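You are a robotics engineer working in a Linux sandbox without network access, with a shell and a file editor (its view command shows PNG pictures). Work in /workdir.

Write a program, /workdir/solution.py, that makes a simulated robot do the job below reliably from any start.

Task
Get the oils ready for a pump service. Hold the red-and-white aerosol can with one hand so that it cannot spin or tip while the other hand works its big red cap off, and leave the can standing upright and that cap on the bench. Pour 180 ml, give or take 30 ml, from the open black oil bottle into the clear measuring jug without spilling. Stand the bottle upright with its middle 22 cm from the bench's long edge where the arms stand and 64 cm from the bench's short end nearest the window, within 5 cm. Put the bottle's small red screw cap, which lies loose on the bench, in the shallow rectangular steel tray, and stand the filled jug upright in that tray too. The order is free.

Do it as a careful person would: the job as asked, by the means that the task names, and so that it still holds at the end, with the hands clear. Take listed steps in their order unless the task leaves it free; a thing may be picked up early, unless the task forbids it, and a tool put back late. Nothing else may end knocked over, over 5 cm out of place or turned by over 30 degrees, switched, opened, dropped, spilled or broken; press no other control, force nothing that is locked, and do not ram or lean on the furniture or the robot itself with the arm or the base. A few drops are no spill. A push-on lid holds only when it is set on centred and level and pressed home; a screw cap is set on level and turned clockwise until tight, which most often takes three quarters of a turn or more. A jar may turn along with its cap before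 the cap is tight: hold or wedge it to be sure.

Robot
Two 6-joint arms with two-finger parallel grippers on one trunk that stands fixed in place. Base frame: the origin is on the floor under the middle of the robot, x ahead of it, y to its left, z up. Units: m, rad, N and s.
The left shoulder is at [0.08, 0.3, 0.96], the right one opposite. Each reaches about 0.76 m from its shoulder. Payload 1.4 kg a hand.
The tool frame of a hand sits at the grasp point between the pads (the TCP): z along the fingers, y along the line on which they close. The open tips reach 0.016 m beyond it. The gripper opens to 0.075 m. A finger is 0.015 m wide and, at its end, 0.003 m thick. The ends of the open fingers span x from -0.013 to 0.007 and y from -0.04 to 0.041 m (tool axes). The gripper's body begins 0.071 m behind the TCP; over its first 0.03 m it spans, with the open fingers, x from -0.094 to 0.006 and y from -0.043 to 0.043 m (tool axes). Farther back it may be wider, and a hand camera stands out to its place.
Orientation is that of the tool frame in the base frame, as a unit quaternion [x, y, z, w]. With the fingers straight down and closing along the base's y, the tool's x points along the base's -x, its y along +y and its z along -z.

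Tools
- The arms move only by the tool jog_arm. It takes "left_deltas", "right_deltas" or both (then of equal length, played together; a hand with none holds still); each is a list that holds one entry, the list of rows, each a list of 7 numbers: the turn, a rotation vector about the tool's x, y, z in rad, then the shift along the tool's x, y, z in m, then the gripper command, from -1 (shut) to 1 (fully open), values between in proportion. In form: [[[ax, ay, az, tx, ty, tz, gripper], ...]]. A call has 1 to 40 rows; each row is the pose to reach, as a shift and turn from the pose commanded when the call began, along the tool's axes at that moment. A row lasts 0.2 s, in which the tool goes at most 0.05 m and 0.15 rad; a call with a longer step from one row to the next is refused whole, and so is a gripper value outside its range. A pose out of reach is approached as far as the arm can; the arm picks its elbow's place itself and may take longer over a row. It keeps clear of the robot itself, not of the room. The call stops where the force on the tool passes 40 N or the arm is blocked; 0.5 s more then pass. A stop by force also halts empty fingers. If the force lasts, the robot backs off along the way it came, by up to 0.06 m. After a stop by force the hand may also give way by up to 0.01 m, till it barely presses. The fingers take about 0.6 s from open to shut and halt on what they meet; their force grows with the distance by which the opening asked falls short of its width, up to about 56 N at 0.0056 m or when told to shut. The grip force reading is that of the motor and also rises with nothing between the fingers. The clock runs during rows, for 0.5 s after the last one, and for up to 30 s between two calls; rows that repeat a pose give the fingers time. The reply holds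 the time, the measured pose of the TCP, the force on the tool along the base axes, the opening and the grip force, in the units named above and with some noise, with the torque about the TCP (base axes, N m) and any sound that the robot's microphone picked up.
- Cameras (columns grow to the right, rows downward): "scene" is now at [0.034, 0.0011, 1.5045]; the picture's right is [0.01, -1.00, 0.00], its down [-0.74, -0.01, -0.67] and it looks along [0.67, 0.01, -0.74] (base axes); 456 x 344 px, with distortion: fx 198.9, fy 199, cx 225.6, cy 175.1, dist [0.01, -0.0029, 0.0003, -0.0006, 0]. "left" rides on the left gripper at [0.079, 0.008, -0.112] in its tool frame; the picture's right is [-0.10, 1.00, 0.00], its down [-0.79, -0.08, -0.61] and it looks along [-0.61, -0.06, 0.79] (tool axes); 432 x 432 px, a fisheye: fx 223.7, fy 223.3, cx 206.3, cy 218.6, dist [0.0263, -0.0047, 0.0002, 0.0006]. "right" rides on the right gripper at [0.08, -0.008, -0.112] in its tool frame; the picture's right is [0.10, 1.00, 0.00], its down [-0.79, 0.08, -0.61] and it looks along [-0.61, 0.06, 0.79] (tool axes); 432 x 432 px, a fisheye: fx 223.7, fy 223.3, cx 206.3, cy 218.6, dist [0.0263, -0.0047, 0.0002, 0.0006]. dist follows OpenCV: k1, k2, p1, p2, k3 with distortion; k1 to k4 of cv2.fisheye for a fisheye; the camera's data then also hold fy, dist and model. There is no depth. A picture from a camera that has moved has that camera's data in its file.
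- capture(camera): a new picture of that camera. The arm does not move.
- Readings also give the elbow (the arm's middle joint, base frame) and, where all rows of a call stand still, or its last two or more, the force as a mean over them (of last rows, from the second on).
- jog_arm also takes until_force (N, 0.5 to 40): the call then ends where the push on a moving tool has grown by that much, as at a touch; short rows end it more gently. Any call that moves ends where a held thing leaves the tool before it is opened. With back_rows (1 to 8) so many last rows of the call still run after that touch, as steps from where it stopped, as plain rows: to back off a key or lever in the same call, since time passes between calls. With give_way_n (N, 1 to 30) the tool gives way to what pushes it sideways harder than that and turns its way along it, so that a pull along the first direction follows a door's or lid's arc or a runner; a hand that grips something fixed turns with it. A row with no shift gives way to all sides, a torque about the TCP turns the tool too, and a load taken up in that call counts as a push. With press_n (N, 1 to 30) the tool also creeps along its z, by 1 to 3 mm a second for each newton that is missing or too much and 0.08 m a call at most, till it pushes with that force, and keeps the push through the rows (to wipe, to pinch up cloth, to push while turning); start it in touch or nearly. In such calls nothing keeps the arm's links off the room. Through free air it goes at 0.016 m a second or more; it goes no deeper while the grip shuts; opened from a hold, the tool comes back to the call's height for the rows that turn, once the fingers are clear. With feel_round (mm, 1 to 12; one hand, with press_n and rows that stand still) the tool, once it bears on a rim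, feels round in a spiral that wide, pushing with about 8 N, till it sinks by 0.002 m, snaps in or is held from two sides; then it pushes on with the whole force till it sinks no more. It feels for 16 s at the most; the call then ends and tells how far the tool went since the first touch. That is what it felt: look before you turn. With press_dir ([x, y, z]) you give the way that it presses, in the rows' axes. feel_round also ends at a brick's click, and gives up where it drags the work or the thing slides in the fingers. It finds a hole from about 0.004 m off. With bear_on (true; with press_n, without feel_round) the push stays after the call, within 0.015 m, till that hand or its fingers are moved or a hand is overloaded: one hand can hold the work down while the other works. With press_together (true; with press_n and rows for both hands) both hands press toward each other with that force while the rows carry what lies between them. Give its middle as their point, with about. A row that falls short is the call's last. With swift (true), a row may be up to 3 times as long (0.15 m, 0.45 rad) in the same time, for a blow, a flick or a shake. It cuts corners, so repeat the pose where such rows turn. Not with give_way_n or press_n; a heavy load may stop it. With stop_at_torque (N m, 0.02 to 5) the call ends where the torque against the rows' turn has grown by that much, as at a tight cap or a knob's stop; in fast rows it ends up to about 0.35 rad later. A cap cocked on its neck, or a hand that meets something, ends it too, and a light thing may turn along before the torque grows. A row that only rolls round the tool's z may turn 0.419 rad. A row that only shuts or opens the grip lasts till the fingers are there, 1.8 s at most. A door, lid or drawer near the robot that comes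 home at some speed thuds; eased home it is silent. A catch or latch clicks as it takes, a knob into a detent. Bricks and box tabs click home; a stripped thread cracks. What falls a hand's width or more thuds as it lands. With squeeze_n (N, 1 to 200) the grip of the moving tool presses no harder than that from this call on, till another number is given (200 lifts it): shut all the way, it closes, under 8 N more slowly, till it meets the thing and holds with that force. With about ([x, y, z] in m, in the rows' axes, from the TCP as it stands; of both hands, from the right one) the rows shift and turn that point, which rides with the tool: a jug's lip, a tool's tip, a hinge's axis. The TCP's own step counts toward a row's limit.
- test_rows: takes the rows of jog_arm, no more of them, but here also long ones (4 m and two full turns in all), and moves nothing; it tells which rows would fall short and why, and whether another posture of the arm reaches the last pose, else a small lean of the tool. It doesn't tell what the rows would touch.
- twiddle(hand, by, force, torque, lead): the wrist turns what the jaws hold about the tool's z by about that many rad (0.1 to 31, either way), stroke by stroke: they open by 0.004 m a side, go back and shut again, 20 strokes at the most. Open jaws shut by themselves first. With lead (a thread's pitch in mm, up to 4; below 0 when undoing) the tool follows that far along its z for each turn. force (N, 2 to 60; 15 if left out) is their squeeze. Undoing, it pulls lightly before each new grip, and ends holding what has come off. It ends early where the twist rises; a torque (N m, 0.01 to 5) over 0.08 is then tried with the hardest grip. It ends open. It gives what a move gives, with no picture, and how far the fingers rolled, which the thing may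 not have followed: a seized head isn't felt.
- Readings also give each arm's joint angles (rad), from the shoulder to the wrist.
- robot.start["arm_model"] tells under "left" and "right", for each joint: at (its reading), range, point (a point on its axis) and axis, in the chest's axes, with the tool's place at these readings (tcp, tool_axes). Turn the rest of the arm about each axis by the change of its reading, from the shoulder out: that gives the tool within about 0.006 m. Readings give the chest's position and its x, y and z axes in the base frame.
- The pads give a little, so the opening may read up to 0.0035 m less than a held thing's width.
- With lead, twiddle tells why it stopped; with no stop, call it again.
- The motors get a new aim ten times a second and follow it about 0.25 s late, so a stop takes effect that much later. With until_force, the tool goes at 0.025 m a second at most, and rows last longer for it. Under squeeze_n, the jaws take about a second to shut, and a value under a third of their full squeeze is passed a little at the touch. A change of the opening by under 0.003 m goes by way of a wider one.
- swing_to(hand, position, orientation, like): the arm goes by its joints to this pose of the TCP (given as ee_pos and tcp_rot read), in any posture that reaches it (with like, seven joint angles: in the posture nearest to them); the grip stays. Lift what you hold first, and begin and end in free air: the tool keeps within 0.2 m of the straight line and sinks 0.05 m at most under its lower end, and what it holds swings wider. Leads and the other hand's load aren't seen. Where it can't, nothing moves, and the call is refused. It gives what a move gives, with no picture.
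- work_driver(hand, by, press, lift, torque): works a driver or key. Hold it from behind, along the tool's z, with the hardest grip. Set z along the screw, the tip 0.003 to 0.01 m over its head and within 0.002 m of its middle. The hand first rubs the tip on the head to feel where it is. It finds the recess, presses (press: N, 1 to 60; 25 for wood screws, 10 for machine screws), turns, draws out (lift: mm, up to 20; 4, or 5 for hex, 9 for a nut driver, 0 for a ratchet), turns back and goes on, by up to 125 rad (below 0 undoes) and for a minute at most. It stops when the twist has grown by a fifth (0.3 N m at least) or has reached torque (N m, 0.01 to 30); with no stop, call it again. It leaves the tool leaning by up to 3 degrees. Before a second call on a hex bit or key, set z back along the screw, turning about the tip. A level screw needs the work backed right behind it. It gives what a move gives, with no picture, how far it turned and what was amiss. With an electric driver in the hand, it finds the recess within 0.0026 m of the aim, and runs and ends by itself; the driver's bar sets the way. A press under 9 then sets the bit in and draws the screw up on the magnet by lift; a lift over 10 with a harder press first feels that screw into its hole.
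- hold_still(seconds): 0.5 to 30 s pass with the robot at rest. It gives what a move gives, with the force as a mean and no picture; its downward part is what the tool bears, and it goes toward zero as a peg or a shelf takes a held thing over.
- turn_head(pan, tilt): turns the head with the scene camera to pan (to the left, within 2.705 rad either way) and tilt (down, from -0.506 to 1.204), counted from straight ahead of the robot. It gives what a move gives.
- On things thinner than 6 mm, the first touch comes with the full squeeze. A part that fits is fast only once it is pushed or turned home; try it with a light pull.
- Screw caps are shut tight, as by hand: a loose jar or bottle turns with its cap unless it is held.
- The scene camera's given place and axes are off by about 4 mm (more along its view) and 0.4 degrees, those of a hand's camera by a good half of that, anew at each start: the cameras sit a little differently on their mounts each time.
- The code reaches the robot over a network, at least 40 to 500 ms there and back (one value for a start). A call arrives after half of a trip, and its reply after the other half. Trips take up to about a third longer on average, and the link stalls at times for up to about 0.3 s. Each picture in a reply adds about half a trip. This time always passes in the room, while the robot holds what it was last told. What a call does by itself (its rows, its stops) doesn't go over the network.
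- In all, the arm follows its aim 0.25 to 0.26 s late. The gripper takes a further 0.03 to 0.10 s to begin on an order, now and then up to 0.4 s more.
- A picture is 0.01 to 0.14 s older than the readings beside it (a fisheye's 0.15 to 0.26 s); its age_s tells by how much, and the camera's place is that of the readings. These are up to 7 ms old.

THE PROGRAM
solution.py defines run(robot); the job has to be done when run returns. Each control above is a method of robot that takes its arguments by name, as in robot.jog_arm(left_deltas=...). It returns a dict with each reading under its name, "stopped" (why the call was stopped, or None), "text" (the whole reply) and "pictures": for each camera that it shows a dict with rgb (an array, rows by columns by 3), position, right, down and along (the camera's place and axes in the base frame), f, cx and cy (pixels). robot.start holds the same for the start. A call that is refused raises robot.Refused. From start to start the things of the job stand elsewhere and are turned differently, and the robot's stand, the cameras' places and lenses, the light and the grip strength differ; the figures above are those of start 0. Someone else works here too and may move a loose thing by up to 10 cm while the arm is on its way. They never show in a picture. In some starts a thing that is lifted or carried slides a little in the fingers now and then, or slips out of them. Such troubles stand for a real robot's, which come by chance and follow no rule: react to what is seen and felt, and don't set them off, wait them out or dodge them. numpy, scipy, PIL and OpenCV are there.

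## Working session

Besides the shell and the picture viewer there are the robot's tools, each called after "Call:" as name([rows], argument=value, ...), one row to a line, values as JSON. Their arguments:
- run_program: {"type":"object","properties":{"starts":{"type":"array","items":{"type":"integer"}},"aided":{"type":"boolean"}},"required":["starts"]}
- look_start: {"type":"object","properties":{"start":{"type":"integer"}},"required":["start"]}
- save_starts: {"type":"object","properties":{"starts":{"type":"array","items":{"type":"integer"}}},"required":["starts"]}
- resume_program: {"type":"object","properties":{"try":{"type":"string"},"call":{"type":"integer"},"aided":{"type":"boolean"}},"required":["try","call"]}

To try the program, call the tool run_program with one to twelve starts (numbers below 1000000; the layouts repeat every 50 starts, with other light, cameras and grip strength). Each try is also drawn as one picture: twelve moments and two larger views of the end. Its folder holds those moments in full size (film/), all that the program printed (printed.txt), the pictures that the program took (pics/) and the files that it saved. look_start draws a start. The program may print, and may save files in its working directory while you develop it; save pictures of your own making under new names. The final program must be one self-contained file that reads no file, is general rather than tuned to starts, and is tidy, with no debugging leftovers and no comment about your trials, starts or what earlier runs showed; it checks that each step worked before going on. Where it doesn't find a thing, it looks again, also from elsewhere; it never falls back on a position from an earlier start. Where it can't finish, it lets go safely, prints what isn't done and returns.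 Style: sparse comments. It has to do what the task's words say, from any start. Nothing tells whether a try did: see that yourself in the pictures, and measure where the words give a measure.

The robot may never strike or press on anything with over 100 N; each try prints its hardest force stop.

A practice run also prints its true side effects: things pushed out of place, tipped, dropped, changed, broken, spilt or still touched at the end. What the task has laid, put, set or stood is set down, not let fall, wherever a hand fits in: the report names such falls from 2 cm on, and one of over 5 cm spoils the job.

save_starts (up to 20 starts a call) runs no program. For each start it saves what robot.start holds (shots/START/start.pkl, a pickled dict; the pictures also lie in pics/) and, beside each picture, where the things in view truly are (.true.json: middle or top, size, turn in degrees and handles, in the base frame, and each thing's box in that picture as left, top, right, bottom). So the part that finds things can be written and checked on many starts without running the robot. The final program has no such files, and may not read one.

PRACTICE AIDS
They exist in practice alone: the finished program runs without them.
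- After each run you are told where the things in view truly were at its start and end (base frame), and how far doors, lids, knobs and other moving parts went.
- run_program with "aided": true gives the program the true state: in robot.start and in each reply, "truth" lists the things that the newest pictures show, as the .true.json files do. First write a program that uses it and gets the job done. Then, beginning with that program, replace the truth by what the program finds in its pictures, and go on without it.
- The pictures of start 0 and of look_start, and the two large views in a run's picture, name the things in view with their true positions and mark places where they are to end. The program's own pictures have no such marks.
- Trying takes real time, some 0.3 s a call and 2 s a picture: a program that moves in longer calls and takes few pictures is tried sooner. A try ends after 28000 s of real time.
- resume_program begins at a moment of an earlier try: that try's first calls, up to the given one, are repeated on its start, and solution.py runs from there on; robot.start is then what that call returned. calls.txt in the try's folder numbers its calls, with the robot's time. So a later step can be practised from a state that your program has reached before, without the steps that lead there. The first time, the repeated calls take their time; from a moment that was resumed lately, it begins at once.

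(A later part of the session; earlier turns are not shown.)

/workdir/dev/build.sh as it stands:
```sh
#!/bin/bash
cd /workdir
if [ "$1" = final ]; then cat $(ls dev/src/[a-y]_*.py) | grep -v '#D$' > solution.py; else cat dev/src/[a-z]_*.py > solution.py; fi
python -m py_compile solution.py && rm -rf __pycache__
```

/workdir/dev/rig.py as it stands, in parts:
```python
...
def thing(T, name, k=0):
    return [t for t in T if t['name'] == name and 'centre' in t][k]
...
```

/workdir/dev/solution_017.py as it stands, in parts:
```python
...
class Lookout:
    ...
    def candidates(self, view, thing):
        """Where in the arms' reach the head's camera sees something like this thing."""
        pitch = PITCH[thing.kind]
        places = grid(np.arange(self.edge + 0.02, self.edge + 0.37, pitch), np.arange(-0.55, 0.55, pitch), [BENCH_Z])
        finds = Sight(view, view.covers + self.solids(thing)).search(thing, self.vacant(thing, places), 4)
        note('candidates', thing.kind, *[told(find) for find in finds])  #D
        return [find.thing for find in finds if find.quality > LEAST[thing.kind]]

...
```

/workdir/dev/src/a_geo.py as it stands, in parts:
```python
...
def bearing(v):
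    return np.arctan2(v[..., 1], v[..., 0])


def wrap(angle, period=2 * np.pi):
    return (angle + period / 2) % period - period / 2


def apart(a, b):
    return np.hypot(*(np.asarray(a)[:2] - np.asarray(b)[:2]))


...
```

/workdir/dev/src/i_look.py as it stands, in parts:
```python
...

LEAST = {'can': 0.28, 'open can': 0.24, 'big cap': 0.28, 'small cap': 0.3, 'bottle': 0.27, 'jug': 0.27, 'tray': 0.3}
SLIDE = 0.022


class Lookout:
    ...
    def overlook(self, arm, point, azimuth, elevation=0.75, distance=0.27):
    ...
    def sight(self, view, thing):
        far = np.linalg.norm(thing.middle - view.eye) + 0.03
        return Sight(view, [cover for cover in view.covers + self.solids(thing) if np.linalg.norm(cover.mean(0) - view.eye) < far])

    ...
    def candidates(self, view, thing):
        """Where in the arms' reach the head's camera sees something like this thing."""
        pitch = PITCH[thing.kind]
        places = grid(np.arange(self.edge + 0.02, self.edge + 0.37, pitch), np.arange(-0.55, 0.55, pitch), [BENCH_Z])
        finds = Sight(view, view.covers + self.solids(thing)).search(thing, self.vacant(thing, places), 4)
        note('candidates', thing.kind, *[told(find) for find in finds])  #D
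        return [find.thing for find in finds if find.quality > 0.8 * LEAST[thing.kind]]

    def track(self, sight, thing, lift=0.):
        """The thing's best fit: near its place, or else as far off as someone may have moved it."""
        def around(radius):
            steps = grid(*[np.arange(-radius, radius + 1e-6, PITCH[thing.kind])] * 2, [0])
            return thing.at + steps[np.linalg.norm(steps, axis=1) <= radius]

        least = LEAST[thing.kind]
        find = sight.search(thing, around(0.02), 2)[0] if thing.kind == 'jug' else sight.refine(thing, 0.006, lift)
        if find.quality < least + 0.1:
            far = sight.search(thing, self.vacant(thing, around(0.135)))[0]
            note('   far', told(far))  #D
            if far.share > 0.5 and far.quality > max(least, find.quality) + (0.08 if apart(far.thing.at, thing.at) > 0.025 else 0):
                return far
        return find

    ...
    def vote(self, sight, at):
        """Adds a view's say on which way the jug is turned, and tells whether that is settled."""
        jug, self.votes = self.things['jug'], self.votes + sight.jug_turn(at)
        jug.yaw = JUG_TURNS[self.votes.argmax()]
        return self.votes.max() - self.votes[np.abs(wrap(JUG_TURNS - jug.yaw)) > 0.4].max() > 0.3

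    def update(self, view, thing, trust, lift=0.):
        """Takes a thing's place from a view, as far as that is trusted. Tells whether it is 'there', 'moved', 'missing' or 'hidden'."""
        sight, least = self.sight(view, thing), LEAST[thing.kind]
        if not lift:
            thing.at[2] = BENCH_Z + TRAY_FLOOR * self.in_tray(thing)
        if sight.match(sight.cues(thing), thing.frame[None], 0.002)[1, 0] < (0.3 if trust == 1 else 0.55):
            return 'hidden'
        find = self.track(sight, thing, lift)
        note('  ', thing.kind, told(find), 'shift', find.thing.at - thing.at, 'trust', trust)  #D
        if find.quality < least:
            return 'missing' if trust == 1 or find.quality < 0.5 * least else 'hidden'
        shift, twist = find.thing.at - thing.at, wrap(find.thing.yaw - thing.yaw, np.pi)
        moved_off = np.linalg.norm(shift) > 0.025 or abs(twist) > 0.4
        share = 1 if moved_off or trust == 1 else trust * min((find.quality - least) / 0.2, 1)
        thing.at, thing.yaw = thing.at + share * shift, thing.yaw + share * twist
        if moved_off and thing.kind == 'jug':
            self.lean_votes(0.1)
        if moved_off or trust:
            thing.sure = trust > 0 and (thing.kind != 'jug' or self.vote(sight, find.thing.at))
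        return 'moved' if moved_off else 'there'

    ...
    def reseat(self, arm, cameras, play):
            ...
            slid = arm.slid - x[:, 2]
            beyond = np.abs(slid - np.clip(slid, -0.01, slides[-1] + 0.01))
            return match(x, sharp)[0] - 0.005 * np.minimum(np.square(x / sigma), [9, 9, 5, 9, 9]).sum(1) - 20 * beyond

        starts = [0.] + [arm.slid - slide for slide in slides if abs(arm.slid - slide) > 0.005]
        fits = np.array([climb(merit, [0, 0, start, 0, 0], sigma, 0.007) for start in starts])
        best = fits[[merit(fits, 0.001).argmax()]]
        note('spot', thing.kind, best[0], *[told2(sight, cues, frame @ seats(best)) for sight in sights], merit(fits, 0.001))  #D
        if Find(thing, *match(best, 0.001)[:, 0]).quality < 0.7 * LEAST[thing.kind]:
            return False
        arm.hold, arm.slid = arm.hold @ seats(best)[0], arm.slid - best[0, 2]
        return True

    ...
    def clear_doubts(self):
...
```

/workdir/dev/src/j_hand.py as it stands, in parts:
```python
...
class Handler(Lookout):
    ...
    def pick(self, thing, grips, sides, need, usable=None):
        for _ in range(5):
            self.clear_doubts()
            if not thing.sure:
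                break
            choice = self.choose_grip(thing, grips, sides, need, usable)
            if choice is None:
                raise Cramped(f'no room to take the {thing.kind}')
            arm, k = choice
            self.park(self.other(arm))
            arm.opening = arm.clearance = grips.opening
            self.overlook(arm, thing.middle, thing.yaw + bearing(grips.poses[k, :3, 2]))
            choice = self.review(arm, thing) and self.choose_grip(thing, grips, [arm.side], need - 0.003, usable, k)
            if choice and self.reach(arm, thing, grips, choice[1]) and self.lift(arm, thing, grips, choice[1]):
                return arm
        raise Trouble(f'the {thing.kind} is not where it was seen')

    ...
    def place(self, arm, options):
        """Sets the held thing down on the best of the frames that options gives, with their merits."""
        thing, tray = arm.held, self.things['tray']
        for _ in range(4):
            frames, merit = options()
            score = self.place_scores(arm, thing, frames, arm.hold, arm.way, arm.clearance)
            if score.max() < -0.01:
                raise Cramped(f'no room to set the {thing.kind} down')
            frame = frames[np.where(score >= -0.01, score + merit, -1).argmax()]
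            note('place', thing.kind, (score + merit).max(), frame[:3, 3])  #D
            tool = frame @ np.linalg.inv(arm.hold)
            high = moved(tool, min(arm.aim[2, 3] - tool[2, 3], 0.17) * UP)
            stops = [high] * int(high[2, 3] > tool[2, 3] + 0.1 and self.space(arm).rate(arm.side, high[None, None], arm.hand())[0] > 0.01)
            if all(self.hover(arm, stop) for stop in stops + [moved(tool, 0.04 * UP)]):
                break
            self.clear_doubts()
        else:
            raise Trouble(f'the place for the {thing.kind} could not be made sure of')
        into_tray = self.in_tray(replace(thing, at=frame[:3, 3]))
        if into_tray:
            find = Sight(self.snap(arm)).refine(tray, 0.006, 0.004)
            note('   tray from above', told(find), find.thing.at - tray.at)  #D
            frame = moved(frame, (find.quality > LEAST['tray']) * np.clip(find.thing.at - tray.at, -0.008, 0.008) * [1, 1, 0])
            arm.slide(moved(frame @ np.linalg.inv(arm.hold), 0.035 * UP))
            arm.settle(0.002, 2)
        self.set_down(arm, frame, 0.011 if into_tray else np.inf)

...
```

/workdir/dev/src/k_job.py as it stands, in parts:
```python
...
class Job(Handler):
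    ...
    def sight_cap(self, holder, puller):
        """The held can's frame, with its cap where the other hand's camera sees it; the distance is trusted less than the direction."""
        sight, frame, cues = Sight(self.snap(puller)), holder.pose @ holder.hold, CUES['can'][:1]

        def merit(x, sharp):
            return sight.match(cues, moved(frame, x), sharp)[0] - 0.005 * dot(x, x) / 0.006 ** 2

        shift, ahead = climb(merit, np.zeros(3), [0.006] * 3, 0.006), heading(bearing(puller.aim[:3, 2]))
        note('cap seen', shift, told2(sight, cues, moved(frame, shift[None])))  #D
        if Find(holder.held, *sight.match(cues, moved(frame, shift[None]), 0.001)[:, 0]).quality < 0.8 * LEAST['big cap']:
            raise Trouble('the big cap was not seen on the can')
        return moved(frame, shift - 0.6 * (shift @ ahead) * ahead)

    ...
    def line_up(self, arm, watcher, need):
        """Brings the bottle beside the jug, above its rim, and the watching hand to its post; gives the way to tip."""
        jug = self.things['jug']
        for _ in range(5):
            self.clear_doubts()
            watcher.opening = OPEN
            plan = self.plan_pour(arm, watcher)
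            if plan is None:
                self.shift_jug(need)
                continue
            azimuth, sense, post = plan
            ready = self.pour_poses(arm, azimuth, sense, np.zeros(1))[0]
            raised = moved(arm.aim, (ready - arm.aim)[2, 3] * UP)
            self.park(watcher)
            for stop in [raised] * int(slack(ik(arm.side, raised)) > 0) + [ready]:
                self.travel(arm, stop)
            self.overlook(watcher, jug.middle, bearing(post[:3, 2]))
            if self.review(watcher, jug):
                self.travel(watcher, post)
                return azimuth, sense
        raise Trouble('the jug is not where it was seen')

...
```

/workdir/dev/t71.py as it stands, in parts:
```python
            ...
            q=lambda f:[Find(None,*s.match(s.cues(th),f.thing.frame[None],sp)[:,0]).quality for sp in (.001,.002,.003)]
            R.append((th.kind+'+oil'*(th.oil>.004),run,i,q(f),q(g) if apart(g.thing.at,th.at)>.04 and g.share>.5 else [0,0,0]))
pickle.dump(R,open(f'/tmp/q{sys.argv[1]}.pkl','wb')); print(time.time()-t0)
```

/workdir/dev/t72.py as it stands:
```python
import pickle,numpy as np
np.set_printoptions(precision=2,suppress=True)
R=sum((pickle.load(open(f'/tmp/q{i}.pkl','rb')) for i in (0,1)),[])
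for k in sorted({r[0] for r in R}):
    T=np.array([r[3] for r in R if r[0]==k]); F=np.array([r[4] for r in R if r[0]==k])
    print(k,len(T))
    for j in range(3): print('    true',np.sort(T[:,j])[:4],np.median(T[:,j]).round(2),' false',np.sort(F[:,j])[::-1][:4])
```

```bash
cd /workdir; export OMP_NUM_THREADS=1 OPENBLAS_NUM_THREADS=1; sed -i "s/'+oil'\*(th.oil>.004)/'+oil'*int(th.oil>.004)/" dev/t71.py; python dev/t71.py 0 & python dev/t71.py 1; wait; python dev/t72.py
```

```text
50.22040271759033
52.584200382232666
big cap 22
    true [0.29 0.46 0.5  0.52] 0.56  false [0.13 0.09 0.05 0.03]
    true [0.29 0.46 0.5  0.52] 0.57  false [0.13 0.09 0.05 0.03]
    true [0.35 0.54 0.56 0.58] 0.63  false [0.19 0.1  0.06 0.05]
bottle 47
    true [0.27 0.29 0.29 0.3 ] 0.39  false [0.32 0.29 0.29 0.29]
    true [0.3  0.3  0.33 0.34] 0.43  false [0.32 0.29 0.29 0.29]
    true [0.37 0.37 0.37 0.38] 0.49  false [0.36 0.34 0.33 0.32]
can 35
    true [0.33 0.33 0.33 0.35] 0.43  false [0.17 0.16 0.15 0.15]
    true [0.33 0.33 0.33 0.35] 0.46  false [0.17 0.16 0.15 0.15]
    true [0.39 0.39 0.42 0.43] 0.51  false [0.19 0.18 0.17 0.17]
jug 53
    true [0.26 0.3  0.31 0.33] 0.47  false [0.36 0.25 0.25 0.24]
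    true [0.26 0.3  0.31 0.32] 0.47  false [0.36 0.25 0.25 0.24]
    true [0.24 0.3  0.31 0.31] 0.46  false [0.36 0.29 0.29 0.28]
jug+oil 35
    true [0.17 0.34 0.35 0.37] 0.44  false [0.16 0.15 0.14 0.14]
    true [0.2  0.35 0.4  0.4 ] 0.5  false [0.16 0.15 0.14 0.14]
    true [0.22 0.4  0.43 0.47] 0.55  false [0.2  0.17 0.16 0.15]
open can 23
    true [0.07 0.09 0.19 0.28] 0.39  false [0.23 0.15 0.14 0.14]
    true [0.07 0.11 0.19 0.28] 0.41  false [0.23 0.15 0.14 0.14]
    true [0.09 0.12 0.2  0.29] 0.43  false [0.26 0.17 0.15 0.14]
small cap 69
    true [0.16 0.19 0.19 0.27] 0.56  false [0.34 0.32 0.25 0.24]
    true [0.16 0.19 0.19 0.27] 0.61  false [0.34 0.32 0.25 0.24]
    true [0.18 0.22 0.23 0.34] 0.66  false [0.39 0.39 0.29 0.29]
tray 47
    true [0.3  0.32 0.33 0.36] 0.65  false [0.49 0.47 0.44 0.42]
    true [0.29 0.31 0.34 0.37] 0.64  false [0.49 0.49 0.46 0.45]
    true [0.28 0.31 0.33 0.38] 0.58  false [0.5  0.5  0.47 0.47]
```

```bash
cd /workdir; export OMP_NUM_THREADS=1 OPENBLAS_NUM_THREADS=1; python - <<'E'
import sys; sys.path.insert(0,'dev'); from sub import sub
sub('i_look.py',"""LEAST = {'can': 0.28, 'open can': 0.24, 'big cap': 0.28, 'small cap': 0.3, 'bottle': 0.27, 'jug': 0.27, 'tray': 0.3}
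""","""# How well a thing must fit a picture where it is expected, and anywhere else.
LEAST = {'can': 0.22, 'open can': 0.19, 'big cap': 0.22, 'small cap': 0.24, 'bottle': 0.21, 'jug': 0.23, 'tray': 0.25}
PLAIN = {'can': 0.3, 'open can': 0.29, 'big cap': 0.32, 'small cap': 0.42, 'bottle': 0.32, 'jug': 0.33, 'tray': 0.5}
""")
sub('i_look.py',"find.quality > 0.8 * LEAST[thing.kind]]","find.quality > LEAST[thing.kind]]")
sub('i_look.py',"""        least = LEAST[thing.kind]
        find = sight.search""","""        find = sight.search""")
sub('i_look.py',"if find.quality < least + 0.1:","if find.quality < LEAST[thing.kind] + 0.15:")
sub('i_look.py',"if far.share > 0.5 and far.quality > max(least, find.quality) + (0.08 if apart(far.thing.at, thing.at) > 0.025 else 0):","if far.share > 0.5 and far.quality > find.quality + 0.04:")
sub('i_look.py',"sight, least = self.sight(view, thing), LEAST[thing.kind]","sight = self.sight(view, thing)")
sub('i_look.py',"""        if find.quality < least:
            return 'missing' if trust == 1 or find.quality < 0.5 * least else 'hidden'
        shift, twist = find.thing.at - thing.at, wrap(find.thing.yaw - thing.yaw, np.pi)
        moved_off = np.linalg.norm(shift) > 0.025 or abs(twist) > 0.4
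        share = 1 if moved_off or trust == 1 else trust * min((find.quality - least) / 0.2, 1)
""","""        shift, twist = find.thing.at - thing.at, wrap(find.thing.yaw - thing.yaw, np.pi)
        moved_off = np.linalg.norm(shift) > 0.025 or abs(twist) > 0.4
        least = (PLAIN if moved_off else LEAST)[thing.kind]
        if find.quality < least:
            return 'missing' if trust == 1 or find.quality < 0.6 * least or moved_off and thing.kind == 'jug' else 'hidden'
        share = 1 if moved_off or trust == 1 else trust * min((find.quality - least) / 0.25, 1)
""")
sub('i_look.py',"""            thing.sure = trust > 0 and (thing.kind != 'jug' or self.vote(sight, find.thing.at))
""","""            settled = trust > 0 and (thing.kind != 'jug' or self.vote(sight, find.thing.at))
            thing.sure = settled and (trust == 1 or not moved_off)
""")
sub('i_look.py',"quality < 0.7 * LEAST[thing.kind]:","quality < 0.88 * LEAST[thing.kind]:")
sub('i_look.py',"SLIDE = 0.022\n","SLIDE = 0.022\nGLANCES = (0, 0.4, -0.4, 0.8, -0.8)\n")
sub('k_job.py',"quality < 0.8 * LEAST['big cap']:","quality < LEAST['big cap']:")
sub('j_hand.py',"(find.quality > LEAST['tray'])","(find.quality > 1.2 * LEAST['tray'])")
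sub('j_hand.py',"""        for _ in range(5):
            self.clear_doubts()
            if not thing.sure:""","""        for glance in GLANCES:
            self.clear_doubts()
            if not thing.sure:""")
sub('j_hand.py',"thing.yaw + bearing(grips.poses[k, :3, 2]))","thing.yaw + bearing(grips.poses[k, :3, 2]) + glance)")
sub('k_job.py',"""        for _ in range(5):
            self.clear_doubts()
            watcher""","""        for glance in GLANCES:
            self.clear_doubts()
            watcher""")
sub('k_job.py',"self.overlook(watcher, jug.middle, bearing(post[:3, 2]))","self.overlook(watcher, jug.middle, bearing(post[:3, 2]) + glance)")
E
grep -n "LEAST\|PLAIN" dev/src/*.py | cut -c1-140; dev/build.sh; python dev/fake.py "[0,54]" a q; cat > dev/sum.sh <<'E'
#!/bin/bash
# events of a batch
cd /workdir; for r in runs/$1_*; do echo "# $r"; grep -E "^(TROUBLE|STOP|SHORT|DRIFT|DEEPER|NOT|CRASH|SWING|review .|register failed|HEARD [^p])" $r/log.txt | cut -c1-${2:-130} | uniq -c; done
E
chmod +x dev/sum.sh
```

```text
dev/src/i_look.py:6:LEAST = {'can': 0.22, 'open can': 0.19, 'big cap': 0.22, 'small cap': 0.24, 'bottle': 0.21, 'jug': 0.23, 'tray': 0.25}
dev/src/i_look.py:7:PLAIN = {'can': 0.3, 'open can': 0.29, 'big cap': 0.32, 'small cap': 0.42, 'bottle': 0.32, 'jug': 0.33, 'tray': 0.5}
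dev/src/i_look.py:134:        return [find.thing for find in finds if find.quality > LEAST[thing.kind]]
dev/src/i_look.py:143:        if find.quality < LEAST[thing.kind] + 0.15:
dev/src/i_look.py:170:        least = (PLAIN if moved_off else LEAST)[thing.kind]
dev/src/i_look.py:233:        if Find(thing, *match(best, 0.001)[:, 0]).quality < 0.88 * LEAST[thing.kind]:
dev/src/j_hand.py:158:            frame = moved(frame, (find.quality > 1.2 * LEAST['tray']) * np.clip(find.thing.at - tray.at, -0.008, 0.008
dev/src/k_job.py:49:        if Find(holder.held, *sight.match(cues, moved(frame, shift[None]), 0.001)[:, 0]).quality < LEAST['big cap']:
0 ok; 54 ok+y; 
```

Call:
run_program(starts=[59,23,74,16,81,27,88,9], aided=true)

```text
start 59: the program ran to its end; ended at 792 s after 395 calls; force stops 0; side effects: lubricant tipped; lubricant was pushed out of place; picture: runs/030_start59/film.png
truly, at the start (base frame, m): penetrating oil can middle [0.531, -0.292, 0.861], turned 12.0 degrees; motor oil bottle middle [0.404, -0.081, 0.891], turned 0.0 degrees; measuring jug middle [0.58, 0.109, 0.852], turned 99.0 degrees; front strip of the bench top [0.465, -0.04, 0.78], turned -90.0 degrees; lid middle [0.45, 0.02, 0.791], turned -90.0 degrees; steel parts tray middle [0.498, 0.431, 0.791], turned -87.0 degrees; steel parts tray top [0.498, 0.431, 0.782], turned -87.0 degrees; lid middle [0.531, -0.292, 0.933], turned 12.0 degrees; 24 mm spanner middle [0.63, -0.372, 0.787], turned -88.0 degrees; short T-spanner middle [0.694, 0.51, 0.786], turned 18.0 degrees; loose clutch middle [0.796, 0.321, 0.785], turned -90.0 degrees; clutch rotor middle [0.575, 0.675, 0.84], turned to -0.0 degrees (shut 0.0, open 360.0); stripped engine middle [0.601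, 0.697, 0.844], turned -90.0 degrees
truly, at the end (base frame, m): penetrating oil can middle [0.705, -0.339, 0.813], turned 38.0 degrees; motor oil bottle middle [0.55, -0.136, 0.891], turned 1.0 degrees; measuring jug middle [0.49, 0.445, 0.854], turned -122.0 degrees; front strip of the bench top [0.465, -0.04, 0.78], turned -90.0 degrees; lid middle [0.5, 0.367, 0.792], turned 75.0 degrees; steel parts tray middle [0.498, 0.431, 0.791], turned -87.0 degrees; steel parts tray top [0.498, 0.431, 0.782], turned -87.0 degrees; primer bulb middle [0.545, 0.738, 0.873], slid to -0.0 (shut 0.0, open 0.006)
truly, parts that move: clutch rotor turns from 0 (shut) to 360 (open) degrees: -0 at the start, -0 to -0 on the way, -0 at the end; primer bulb slides from 0 (shut) to 6 (open) mm: -0 at the start, -0 to -0 on the way, -0 at the end; clutch rotor turns from 0 (shut) to 360 (open) degrees: -0 at the start, -0 to -0 on the way, -0 at the end; choke lever turns from 0 (shut) to 60 (open) degrees: 0 at the start, 0 to 0 on the way, 0 at the end; clutch drum turns from 0 (shut) to 360 (open) degrees: 0 at the start, 0 to 0 on the way, 0 at the end; clutch rotor turns from 0 (shut) to 360 (open) degrees: 0 at the start, 0 to 0 on the way, 0 at the end
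Not seen standing in its place at the end: the can.
The jug holds about 180 ml.

start 23: the program ran to its end; ended at 936 s after 442 calls; force stops 0; side effects: lubricant tipped; lubricant was pushed out of place; lubricant is still touched; lubricant was dropped, not set down; picture: runs/030_start23/film.png
truly, at the start (base frame, m): penetrating oil can middle [0.586, -0.247, 0.861], turned -87.0 degrees; motor oil bottle middle [0.391, -0.176, 0.891], turned -49.0 degrees; measuring jug middle [0.593, 0.066, 0.852], turned 11.0 degrees; front strip of the bench top [0.465, -0.14, 0.78], turned -90.0 degrees; lid middle [0.45, -0.08, 0.791], turned -90.0 degrees; steel parts tray middle [0.444, 0.273, 0.791], turned -33.0 degrees; steel parts tray top [0.444, 0.273, 0.782], turned -33.0 degrees; lid middle [0.586, -0.247, 0.933], turned -87.0 degrees; 24 mm spanner middle [0.63, -0.472, 0.787], turned -88.0 degrees; short T-spanner middle [0.694, 0.41, 0.786], turned 18.0 degrees; clutch rotor middle [0.575, 0.575, 0.84], turned to -0.0 degrees (shut 0.0, open 360.0); stripped engine middle [0.601, 0.597, 0.844], turned -90.0 degrees; primer bulb middle [0.545, 0.638, 0.873], slid to -0.0 (shut 0.0, open 0.006); choke lever middle [0.587, 0.671, 0.893], turned to 0.0 degrees (shut 0.0, open 60.0); loose clutch middle [0.796, 0.221, 0.785], turned -90.0 degrees
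truly, at the end (base frame, m): motor oil bottle middle [0.565, -0.221, 0.891], turned -35.0 degrees; measuring jug middle [0.469, 0.268, 0.854], turned -24.0 degrees; front strip of the bench top [0.465, -0.14, 0.78], turned -90.0 degrees; lid middle [0.39, 0.307, 0.792], turned -29.0 degrees; steel parts tray middle [0.444, 0.273, 0.791], turned -33.0 degrees; steel parts tray top [0.444, 0.273, 0.782], turned -33.0 degrees; primer bulb middle [0.545, 0.638, 0.873], slid to -0.0 (shut 0.0, open 0.006)
truly, parts that move: clutch rotor turns from 0 (shut) to 360 (open) degrees: -0 at the start, -0 to -0 on the way, -0 at the end; primer bulb slides from 0 (shut) to 6 (open) mm: -0 at the start, -0 to -0 on the way, -0 at the end; choke lever turns from 0 (shut) to 60 (open) degrees: 0 at the start, 0 to 0 on the way, 0 at the end; clutch rotor turns from 0 (shut) to 360 (open) degrees: -0 at the start, -0 to -0 on the way, -0 at the end; clutch rotor turns from 0 (shut) to 360 (open) degrees: 0 at the start, 0 to 0 on the way, 0 at the end; clutch drum turns from 0 (shut) to 360 (open) degrees: 0 at the start, 0 to 0 on the way, 0 at the end
Not done: taking the cap off the can.
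Not seen standing in its place at the end: the can.
The jug holds about 176 ml.

start 74: the program ran to its end; ended at 877 s after 388 calls; force stops 0; side effects: none; picture: runs/030_start74/film.png
truly, at the start (base frame, m): penetrating oil can middle [0.46, -0.366, 0.861], turned 41.0 degrees; motor oil bottle middle [0.507, -0.097, 0.891], turned 0.0 degrees; measuring jug middle [0.414, 0.089, 0.852], turned -175.0 degrees; front strip of the bench top [0.465, -0.09, 0.78], turned -90.0 degrees; lid middle [0.45, -0.03, 0.791], turned -90.0 degrees; steel parts tray middle [0.568, 0.27, 0.791], turned 168.0 degrees; steel parts tray top [0.568, 0.27, 0.782], turned 168.0 degrees; lid middle [0.46, -0.366, 0.933], turned 41.0 degrees; short T-spanner middle [0.694, 0.46, 0.786], turned 18.0 degrees; 24 mm spanner middle [0.63, -0.422, 0.787], turned -88.0 degrees; clutch rotor middle [0.575, 0.625, 0.84], turned to -0.0 degrees (shut 0.0, open 360.0); stripped engine middle [0.601, 0.647, 0.844], turned -90.0 degrees; loose clutch middle [0.796, 0.271, 0.785], turned -90.0 degrees; primer bulb middle [0.545, 0.688, 0.873], slid to -0.0 (shut 0.0, open 0.006)
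truly, at the end (base frame, m): penetrating oil can middle [0.455, -0.367, 0.861], turned 38.0 degrees; motor oil bottle middle [0.564, -0.18, 0.891], turned -30.0 degrees; measuring jug middle [0.536, 0.273, 0.854], turned 174.0 degrees; front strip of the bench top [0.465, -0.09, 0.78], turned -90.0 degrees; lid middle [0.63, 0.255, 0.792], turned -99.0 degrees; steel parts tray middle [0.568, 0.27, 0.791], turned 168.0 degrees; steel parts tray top [0.568, 0.27, 0.782], turned 168.0 degrees; primer bulb middle [0.545, 0.688, 0.873], slid to -0.0 (shut 0.0, open 0.006)
truly, parts that move: clutch rotor turns from 0 (shut) to 360 (open) degrees: -0 at the start, -0 to -0 on the way, -0 at the end; primer bulb slides from 0 (shut) to 6 (open) mm: -0 at the start, -0 to -0 on the way, -0 at the end; clutch drum turns from 0 (shut) to 360 (open) degrees: 0 at the start, 0 to 0 on the way, 0 at the end; choke lever turns from 0 (shut) to 60 (open) degrees: 0 at the start, 0 to 0 on the way, 0 at the end
The jug holds about 182 ml.

start 16: the program ran to its end; ended at 654 s after 324 calls; force stops 0; side effects: none; picture: runs/030_start16/film.png
truly, at the start (base frame, m): penetrating oil can middle [0.434, -0.179, 0.861], turned 1.0 degrees; motor oil bottle middle [0.484, -0.054, 0.891], turned -175.0 degrees; measuring jug middle [0.57, 0.115, 0.852], turned -90.0 degrees; front strip of the bench top [0.515, -0.04, 0.78], turned -90.0 degrees; lid middle [0.5, 0.02, 0.791], turned -90.0 degrees; steel parts tray middle [0.522, 0.404, 0.791], turned 151.0 degrees; steel parts tray top [0.522, 0.404, 0.782], turned 151.0 degrees; lid middle [0.434, -0.179, 0.933], turned 1.0 degrees; 24 mm spanner middle [0.68, -0.372, 0.787], turned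 -88.0 degrees; short T-spanner middle [0.744, 0.51, 0.786], turned 18.0 degrees; clutch rotor middle [0.625, 0.675, 0.84], turned to -0.0 degrees (shut 0.0, open 360.0)
truly, at the end (base frame, m): penetrating oil can middle [0.438, -0.179, 0.861], turned 2.0 degrees; motor oil bottle middle [0.609, -0.133, 0.891], turned -113.0 degrees; measuring jug middle [0.554, 0.386, 0.854], turned -37.0 degrees; front strip of the bench top [0.515, -0.04, 0.78], turned -90.0 degrees; lid middle [0.469, 0.433, 0.792], turned -150.0 degrees; steel parts tray middle [0.522, 0.404, 0.791], turned 151.0 degrees; steel parts tray top [0.522, 0.404, 0.782], turned 151.0 degrees
truly, parts that move: clutch rotor turns from 0 (shut) to 360 (open) degrees: -0 at the start, -0 to -0 on the way, -0 at the end; clutch drum turns from 0 (shut) to 360 (open) degrees: 0 at the start, 0 to 0 on the way, 0 at the end; primer bulb slides from 0 (shut) to 6 (open) mm: -0 at the start, -0 to -0 on the way, -0 at the end; choke lever turns from 0 (shut) to 60 (open) degrees: 0 at the start, 0 to 0 on the way, 0 at the end; clutch rotor turns from 0 (shut) to 360 (open) degrees: -0 at the start, -0 to -0 on the way, -0 at the end; clutch rotor turns from 0 (shut) to 360 (open) degrees: 0 at the start, 0 to 0 on the way, 0 at the end
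The jug holds about 179 ml.

start 81: the program ran to its end; ended at 745 s after 407 calls; force stops 0; side effects: none; picture: runs/030_start81/film.png
truly, at the start (base frame, m): penetrating oil can middle [0.484, -0.269, 0.861], turned -165.0 degrees; motor oil bottle middle [0.662, -0.1, 0.891], turned -89.0 degrees; measuring jug middle [0.474, 0.085, 0.852], turned 175.0 degrees; front strip of the bench top [0.465, -0.09, 0.78], turned -90.0 degrees; lid middle [0.45, -0.03, 0.791], turned -90.0 degrees; steel parts tray middle [0.52, 0.376, 0.791], turned 89.0 degrees; steel parts tray top [0.52, 0.376, 0.782], turned 89.0 degrees; lid middle [0.484, -0.269, 0.933], turned -165.0 degrees; short T-spanner middle [0.694, 0.46, 0.786], turned 18.0 degrees; 24 mm spanner middle [0.63, -0.422, 0.787], turned -88.0 degrees; clutch rotor middle [0.575, 0.625, 0.84], turned to -0.0 degrees (shut 0.0, open 360.0); stripped engine middle [0.601, 0.647, 0.844], turned -90.0 degrees; loose clutch middle [0.796, 0.271, 0.785], turned -90.0 degrees; primer bulb middle [0.545, 0.688, 0.873], slid to -0.0 (shut 0.0, open 0.006)
truly, at the end (base frame, m): penetrating oil can middle [0.473, -0.281, 0.861], turned -165.0 degrees; motor oil bottle middle [0.554, -0.174, 0.891], turned -178.0 degrees; measuring jug middle [0.514, 0.382, 0.854], turned -126.0 degrees; front strip of the bench top [0.465, -0.09, 0.78], turned -90.0 degrees; lid middle [0.518, 0.315, 0.792], turned -59.0 degrees; steel parts tray middle [0.521, 0.376, 0.791], turned 90.0 degrees; steel parts tray top [0.521, 0.376, 0.782], turned 90.0 degrees; primer bulb middle [0.545, 0.688, 0.873], slid to -0.0 (shut 0.0, open 0.006)
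truly, parts that move: clutch rotor turns from 0 (shut) to 360 (open) degrees: -0 at the start, -0 to -0 on the way, 0 at the end; primer bulb slides from 0 (shut) to 6 (open) mm: -0 at the start, -0 to -0 on the way, -0 at the end; clutch rotor turns from 0 (shut) to 360 (open) degrees: -0 at the start, -0 to -0 on the way, -0 at the end; clutch rotor turns from 0 (shut) to 360 (open) degrees: 0 at the start, 0 to 0 on the way, 0 at the end; clutch drum turns from 0 (shut) to 360 (open) degrees: 0 at the start, 0 to 0 on the way, 0 at the end; choke lever turns from 0 (shut) to 60 (open) degrees: 0 at the start, 0 to 0 on the way, 0 at the end
The jug holds about 186 ml.

start 27: the program ran to its end; ended at 634 s after 336 calls; force stops 0; side effects: none; picture: runs/030_start27/film.png
truly, at the start (base frame, m): penetrating oil can middle [0.57, -0.231, 0.861], turned -26.0 degrees; motor oil bottle middle [0.475, -0.086, 0.891], turned -154.0 degrees; measuring jug middle [0.57, 0.115, 0.852], turned -90.0 degrees; front strip of the bench top [0.515, -0.04, 0.78], turned -90.0 degrees; lid middle [0.5, 0.02, 0.791], turned -90.0 degrees; steel parts tray middle [0.606, 0.302, 0.791], turned 169.0 degrees; steel parts tray top [0.606, 0.302, 0.782], turned 169.0 degrees; lid middle [0.57, -0.231, 0.933], turned -26.0 degrees; 24 mm spanner middle [0.68, -0.372, 0.787], turned -88.0 degrees; short T-spanner middle [0.744, 0.51, 0.786], turned 18.0 degrees; clutch rotor middle [0.625, 0.675, 0.84], turned to -0.0 degrees (shut 0.0, open 360.0)
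truly, at the end (base frame, m): penetrating oil can middle [0.542, -0.247, 0.861], turned -27.0 degrees; motor oil bottle middle [0.613, -0.131, 0.891], turned 151.0 degrees; measuring jug middle [0.654, 0.298, 0.854], turned -6.0 degrees; front strip of the bench top [0.515, -0.04, 0.78], turned -90.0 degrees; lid middle [0.546, 0.31, 0.792], turned -60.0 degrees; steel parts tray middle [0.606, 0.302, 0.791], turned 169.0 degrees; steel parts tray top [0.606, 0.302, 0.782], turned 169.0 degrees
truly, parts that move: clutch rotor turns from 0 (shut) to 360 (open) degrees: -0 at the start, -0 to -0 on the way, -0 at the end; clutch drum turns from 0 (shut) to 360 (open) degrees: 0 at the start, 0 to 0 on the way, 0 at the end; primer bulb slides from 0 (shut) to 6 (open) mm: -0 at the start, -0 to -0 on the way, -0 at the end
The jug holds about 182 ml.

start 88: the program ran to its end; ended at 598 s after 323 calls; force stops 0; side effects: none; picture: runs/030_start88/film.png
truly, at the start (base frame, m): penetrating oil can middle [0.491, -0.357, 0.861], turned 65.0 degrees; motor oil bottle middle [0.482, -0.133, 0.891], turned 146.0 degrees; measuring jug middle [0.549, 0.048, 0.852], turned -86.0 degrees; front strip of the bench top [0.465, -0.09, 0.78], turned -90.0 degrees; lid middle [0.45, -0.03, 0.791], turned -90.0 degrees; steel parts tray middle [0.471, 0.273, 0.791], turned -84.0 degrees; steel parts tray top [0.471, 0.273, 0.782], turned -84.0 degrees; lid middle [0.491, -0.357, 0.933], turned 65.0 degrees; short T-spanner middle [0.694, 0.46, 0.786], turned 18.0 degrees; 24 mm spanner middle [0.63, -0.422, 0.787], turned -88.0 degrees; clutch rotor middle [0.575, 0.625, 0.84], turned to -0.0 degrees (shut 0.0, open 360.0); stripped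 engine middle [0.601, 0.647, 0.844], turned -90.0 degrees; loose clutch middle [0.796, 0.271, 0.785], turned -90.0 degrees; primer bulb middle [0.545, 0.688, 0.873], slid to -0.0 (shut 0.0, open 0.006)
truly, at the end (base frame, m): penetrating oil can middle [0.484, -0.363, 0.861], turned 65.0 degrees; motor oil bottle middle [0.565, -0.165, 0.891], turned 158.0 degrees; measuring jug middle [0.477, 0.237, 0.854], turned -58.0 degrees; front strip of the bench top [0.465, -0.09, 0.78], turned -90.0 degrees; lid middle [0.461, 0.322, 0.792], turned 30.0 degrees; steel parts tray middle [0.471, 0.273, 0.791], turned -84.0 degrees; steel parts tray top [0.471, 0.273, 0.782], turned -84.0 degrees; primer bulb middle [0.545, 0.688, 0.873], slid to -0.0 (shut 0.0, open 0.006)
truly, parts that move: clutch rotor turns from 0 (shut) to 360 (open) degrees: -0 at the start, -0 to -0 on the way, -0 at the end; primer bulb slides from 0 (shut) to 6 (open) mm: -0 at the start, -0 to -0 on the way, -0 at the end; clutch rotor turns from 0 (shut) to 360 (open) degrees: -0 at the start, -0 to -0 on the way, -0 at the end; clutch drum turns from 0 (shut) to 360 (open) degrees: 0 at the start, 0 to 0 on the way, 0 at the end; clutch rotor turns from 0 (shut) to 360 (open) degrees: 0 at the start, 0 to 0 on the way, 0 at the end; choke lever turns from 0 (shut) to 60 (open) degrees: 0 at the start, 0 to 0 on the way, 0 at the end
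The jug holds about 182 ml.

start 9: the program ran to its end; ended at 675 s after 370 calls; force stops 0; side effects: none; picture: runs/030_start9/film.png
truly, at the start (base frame, m): penetrating oil can middle [0.531, -0.292, 0.861], turned 12.0 degrees; motor oil bottle middle [0.404, -0.081, 0.891], turned 0.0 degrees; measuring jug middle [0.58, 0.109, 0.852], turned 99.0 degrees; front strip of the bench top [0.465, -0.04, 0.78], turned -90.0 degrees; lid middle [0.45, 0.02, 0.791], turned -90.0 degrees; steel parts tray middle [0.498, 0.431, 0.791], turned -87.0 degrees; steel parts tray top [0.498, 0.431, 0.782], turned -87.0 degrees; lid middle [0.531, -0.292, 0.933], turned 12.0 degrees; 24 mm spanner middle [0.63, -0.372, 0.787], turned -88.0 degrees; short T-spanner middle [0.694, 0.51, 0.786], turned 18.0 degrees; loose clutch middle [0.796, 0.321, 0.785], turned -90.0 degrees; clutch rotor middle [0.575, 0.675, 0.84], turned to -0.0 degrees (shut 0.0, open 360.0); stripped engine middle [0.601, 0.697, 0.844], turned -90.0 degrees
truly, at the end (base frame, m): penetrating oil can middle [0.53, -0.291, 0.861], turned 11.0 degrees; motor oil bottle middle [0.556, -0.126, 0.891], turned -21.0 degrees; measuring jug middle [0.49, 0.443, 0.854], turned -115.0 degrees; front strip of the bench top [0.465, -0.04, 0.78], turned -90.0 degrees; lid middle [0.503, 0.366, 0.792], turned 67.0 degrees; steel parts tray middle [0.498, 0.431, 0.791], turned -87.0 degrees; steel parts tray top [0.498, 0.431, 0.782], turned -87.0 degrees; primer bulb middle [0.545, 0.738, 0.873], slid to -0.0 (shut 0.0, open 0.006)
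truly, parts that move: clutch rotor turns from 0 (shut) to 360 (open) degrees: -0 at the start, -0 to -0 on the way, -0 at the end; primer bulb slides from 0 (shut) to 6 (open) mm: -0 at the start, -0 to -0 on the way, -0 at the end; clutch rotor turns from 0 (shut) to 360 (open) degrees: -0 at the start, -0 to -0 on the way, -0 at the end; clutch drum turns from 0 (shut) to 360 (open) degrees: 0 at the start, 0 to 0 on the way, 0 at the end; clutch rotor turns from 0 (shut) to 360 (open) degrees: 0 at the start, 0 to 0 on the way, 0 at the end; choke lever turns from 0 (shut) to 60 (open) degrees: 0 at the start, 0 to 0 on the way, 0 at the end
The jug holds about 179 ml.
```

```bash
cd /workdir; dev/sum.sh 030
```

```text
# runs/030_start16
      1 TROUBLE no room to take the small cap yet (attempt stow_cap)
      1 review jug:missing
# runs/030_start23
      1 STOP stopped in row 5 (right hand): the held thing left the tool; the commanded pose is now the measured one clock: 283.8
      1 HEARD thud
      1 TROUBLE the right arm was stopped: stopped in row 5 (right hand): the held thing left the tool; the commanded pose is now the meas
      1 HEARD thud
      1 review can:missing
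      1 register failed
      2 review can:missing
      1 register failed
      2 review can:missing
      1 register failed
      2 review can:missing
      1 register failed
      1 review can:missing
      1 NOT FOUND can
      1 review can:missing
      1 register failed
      2 review can:missing
      1 register failed
      2 review can:missing
      1 register failed
      2 review can:missing
      1 register failed
      1 review can:missing
      1 NOT FOUND can
      7 review can:missing
      1 SHORT out of reach, approached as far as the arm can: row 1 (row 1: the arm can't take that pose from this posture; short by 0.0 m
      1 TROUBLE the right arm was stopped: its aim is out of reach (attempt stand_bottle place set_down let_go jaws wait play jog heed)
      1 HEARD thud
      2 review can:missing
      1 STOP stopped in row 9 (left hand): the held thing left the tool; the commanded pose is now the measured one clock: 765.7
      1 TROUBLE the left arm was stopped: stopped in row 9 (left hand): the held thing left the tool; the commanded pose is now the measur
      1 review jug:moved
      1 TROUBLE the can is not where it was seen (attempt uncap pick)
      6 review can:missing
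      4 TROUBLE the can is not where it was seen (attempt uncap pick)
      1 review can:missing
# runs/030_start27
      1 review jug:missing
# runs/030_start59
      2 register failed
      1 STOP stopped in row 18 (right hand): the held thing left the tool; the commanded pose is now the measured one clock: 304.7
      1 HEARD thud
      1 TROUBLE the right arm was stopped: stopped in row 18 (right hand): the held thing left the tool; the commanded pose is now the mea
      3 review open can:missing
      1 NOT FOUND open can
      4 review open can:missing
      1 NOT FOUND open can
      1 register failed
      5 review open can:missing
      1 register failed
# runs/030_start74
      1 register failed
      1 TROUBLE no room to take the small cap yet (attempt stow_cap)
      3 review small cap:missing
# runs/030_start81
      1 register failed
      1 review jug:missing
      1 register failed
      1 review jug:missing
# runs/030_start88
      1 register failed
# runs/030_start9
      2 register failed
```

```bash
cd /workdir; for s in 59 23; do echo "#### $s"; awk '/^closed can/{p=1} p{print} /^STOP/{if(p)exit}' runs/030_start$s/log.txt | grep -v "^   [a-z]" | cut -c1-165; done
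```

```text
#### 59
closed can 0.0653
   ~ r lift.slide 248.2 [531.1 -292.6 888.5] e [1.0 -1.5 5.3 -0.5 -1.7 0.2] F (1.9 -1.5 -5.5) w 0.0653  
   ~ r lift.slide 249.6 [530.1 -294.1 908.2] e [2.0 -0.0 5.6 -0.6 -1.5 0.5] F (0.1 0.8 -5.6) w 0.0653  
   ~ r settle.wait 250.8 [532.4 -293.9 912.2] e [-0.3 -0.2 1.6 -0.4 -0.8 0.1] F (-0.3 0.7 -5.5) w 0.0653  
view 30 right lift.reseat (can [-5.3 1.4 -4.7] tilt 0)
spot can [0.5 -1.1 0.6 0.0 -0.1] 0.21/0.60 [211.7 211.3 23.1 -19.7 -15.8]
meet 0.01913 [300.0 -140.0 1030.0] 0.45
   ~ r travel.follow 257.4 [305.7 -97.8 1123.0] e [-2.1 -2.3 -1.5 -0.8 0.4 -0.4] F (-2 -0.7 -6.7) w 0.0651  
   ~ r settle.wait 258.6 [303.7 -100.6 1121.9] e [-0.0 0.5 -0.4 0.3 -0.1 -0.1] F (-0.7 -1.4 -7.1) w 0.0651  
view 31 right check_hold.reseat (can [-1.3 -0.4 -4.3] tilt 23)
spot can [1.2 2.9 -1.5 -0.1 -0.1] 0.21/0.60 [202.0 197.4 19.8 -21.0 -24.9]
   ~ l travel.follow 267 [318.9 16.1 1124.9] e [-1.6 0.3 2.5 -0.2 -0.1 -0.1] F (-1.4 2 -0.2) w 0.0747  
   ~ l settle.wait 268.2 [318.5 16.1 1125.0] e [-1.2 0.4 2.4 -0.1 -0.2 -0.0] F (-0.4 -0.1 0.9) w 0.0747  
   ~ l settle.wait 269.4 [318.5 15.4 1125.9] e [-1.3 1.0 1.5 0.1 -0.2 -0.0] F (2.8 1 0.9) w 0.0747  
   ~ l settle.wait 270.5 [316.1 16.1 1126.6] e [1.2 0.3 0.8 -0.1 -0.3 0.1] F (0.7 0.3 -0.6) w 0.0747  
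   ~ l pull_cap.wait 271.5 [316.1 16.1 1126.6] e [1.2 0.3 0.8 -0.1 -0.3 0.1] F (0.5 -1 -0.7) w 0.0747  
view 32 left pull_cap.sight_cap (can [-0.1 -2.5 -1.4] tilt 23)
cap seen [1.1 -13.8 10.2] 0.32/0.65
   ~ l pull_cap.slide 274.1 [308.7 -26.3 1161.0] e [6.0 -2.9 -3.2 0.0 0.1 0.1] F (-2.1 2.9 -3.3) w 0.0747  
   ~ l settle.wait 275.3 [314.4 -29.7 1157.5] e [0.3 0.6 0.3 -0.1 -0.1 0.1] F (-2.7 1.3 -2.7) w 0.0747  
   ~ l pull_cap.wait 276.3 [314.4 -29.7 1157.6] e [0.3 0.6 0.2 -0.2 -0.0 0.2] F (-3.1 2 -3.3) w 0.0747  
view 33 left pull_cap.sight_cap (can [-0.2 -2.5 -1.6] tilt 23)
cap seen [2.3 -11.3 8.7] 0.29/0.65
   ~ l pull_cap.slide 278.7 [312.4 -68.5 1177.6] e [-1.4 0.1 -1.3 0.2 0.5 0.1] F (-4.1 3.8 -3.9) w 0.0747  
view 34 left uncap.pull_cap (can [-0.3 -2.6 -1.7] tilt 23)
   ~ l jaws.wait 280.9 [312.1 -68.5 1177.9] e [-1.1 0.1 -1.6 0.1 -0.1 0.2] F (-1.9 2.1 -0.7) w 0.0649  
closed big cap 0.0649
   ~ l pull_cap.slide 283 [314.1 -56.4 1202.5] e [-1.5 1.1 0.8 -0.2 -0.1 -0.3] F (-2 -1 -1.1) w 0.0649  pop
HEARD pop
   ~ r pull_cap.slide 284.8 [302.6 -111.2 1105.4] e [-0.1 1.5 -3.7 0.3 0.5 -0.2] F (2.8 0.7 -0.6) w 0.0651  
   ~ l pull_cap.slide 287 [315.7 -43.5 1230.3] e [-1.6 1.3 -0.1 -0.0 -0.1 -0.1] F (-5.2 1.3 -6.4) w 0.0649  
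view 35 left uncap.pull_cap (big cap [-5.8 -3.0 -8.9] tilt 23) (open can [-1.1 -1.7 -2.3] tilt 23)
   ~ l pull_cap.slide 289.3 [325.1 38.9 1194.8] e [-1.4 -0.8 -4.2 0.1 0.3 -0.0] F (0 -1.2 -0.4) w 0.0649  
   ~ l travel.follow 294.5 [261.3 327.0 1152.5] e [-54.7 261.1 -32.7 5.4 17.6 73.8] F (0.7 -2.1 -1) w 0.0649  
   ~ l travel.follow 299.5 [204.8 588.3 1115.3] e [1.8 -0.2 4.5 0.6 -0.6 -0.4] F (-2.3 -1.4 -3) w 0.0649  
place open can 0.04 [535.3 -291.7 780.0]
   ~ r travel.follow 304.7 [534.2 -296.1 1072.5] e [-3.8 0.2 -21.2 1.0 4.0 -0.1] F (-0.5 -0.5 -0.2) w 0 stopped in row 18 (right hand): the held thing left the tool;
STOP stopped in row 18 (right hand): the held thing left the tool; the commanded pose is now the measured one clock: 304.7
#### 23
closed can 0.0652
   ~ r lift.slide 241.6 [583.2 -255.4 895.2] e [2.3 -1.8 3.0 -0.2 -1.4 -0.1] F (0.1 0 -6.2) w 0.0652  
   ~ r lift.slide 243.1 [584.1 -255.4 915.1] e [1.4 -1.7 3.1 -0.2 -1.0 -0.2] F (-0.8 0 -6.9) w 0.0652  
view 29 right lift.reseat (can [-1.5 8.9 -6.5] tilt 2)
spot can [2.5 -0.1 -0.2 0.5 -0.0] 0.21/0.62 [199.6 201.1 14.2 -25.0 -6.5]
meet 0.03038 [420.0 40.0 910.0] 0.15
   ~ r travel.follow 253.7 [413.6 52.6 1014.5] e [1.1 -2.1 0.6 -0.3 0.1 -0.2] F (3.9 0.5 -2.6) w 0.0648  
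view 30 right check_hold.reseat (can [1.0 -5.7 -8.4] tilt 9)
spot can [-1.4 0.5 -2.2 -0.0 0.0] 0.22/0.58 [219.8 218.9 15.5 -25.0 -2.2]
   ~ l travel.follow 261.6 [379.0 154.3 1049.2] e [0.0 -0.9 0.3 -0.3 0.1 -0.3] F (0.9 0.3 2.3) w 0.0747  
   ~ l pull_cap.wait 262.6 [378.9 154.3 1049.2] e [0.1 -0.9 0.3 -0.3 0.1 -0.3] F (-0.6 0.2 1.6) w 0.0747  
view 31 left pull_cap.sight_cap (can [2.2 -4.2 -5.8] tilt 9)
cap seen [7.5 -17.8 -10.1] 0.32/0.65
   ~ l pull_cap.slide 265.4 [395.3 105.2 1043.5] e [1.6 -0.7 2.8 -0.1 -0.7 0.3] F (-2.9 1.7 -2.3) w 0.0747  
   ~ l settle.wait 266.6 [397.9 103.8 1045.1] e [-1.0 0.7 1.2 0.0 -0.0 -0.1] F (-2 1.2 -1.4) w 0.0747  
   ~ l settle.wait 267.8 [398.6 103.8 1046.8] e [-1.8 0.7 -0.5 0.1 0.1 -0.1] F (-2.1 -0.1 -1.9) w 0.0747  
   ~ l settle.wait 269.1 [398.5 103.7 1046.8] e [-1.7 0.8 -0.5 0.1 0.1 -0.1] F (1.5 0.3 0.3) w 0.0747  
   ~ l pull_cap.wait 270.2 [398.5 103.7 1046.8] e [-1.7 0.8 -0.5 0.1 0.1 -0.1] F (2.5 0.4 0.8) w 0.0747  
view 32 left pull_cap.sight_cap (can [2.5 -4.4 -6.0] tilt 9)
cap seen [7.8 -15.9 -8.3] 0.31/0.65
   ~ l pull_cap.slide 272.7 [409.2 65.1 1055.4] e [2.5 -1.5 -0.6 -0.1 0.2 0.0] F (-1.5 2.4 -0.5) w 0.0747  
view 33 left uncap.pull_cap (can [2.6 -4.4 -6.1] tilt 9)
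   ~ l jaws.wait 275 [410.3 65.2 1056.0] e [1.4 -1.7 -1.1 -0.2 0.3 -0.1] F (-4.4 1.1 0.1) w 0.0644  
closed big cap 0.0644
   ~ l pull_cap.slide 277.3 [404.7 70.4 1067.3] e [5.5 -2.8 17.3 -2.0 -2.1 -0.1] F (-6.2 -0.6 -6.9) w 0.0644  
   ~ r pull_cap.slide 279.1 [404.2 56.3 1019.4] e [11.7 -8.8 -26.0 -3.2 -2.7 -1.9] F (0.3 3.8 3.2) w 0.0645  
   ~ l pull_cap.slide 281.3 [410.1 76.0 1107.0] e [-1.4 -4.2 7.2 -1.7 -0.7 -0.4] F (1.1 -0.4 -1.2) w 0.0643  pop
HEARD pop
   ~ r pull_cap.slide 283.8 [414.6 50.7 988.5] e [2.3 -6.2 -16.8 -3.0 1.5 -1.1] F (0.1 0.2 0.9) w 0.0001 stopped in row 5 (right hand): the held thing left the tool;
STOP stopped in row 5 (right hand): the held thing left the tool; the commanded pose is now the measured one clock: 283.8
```

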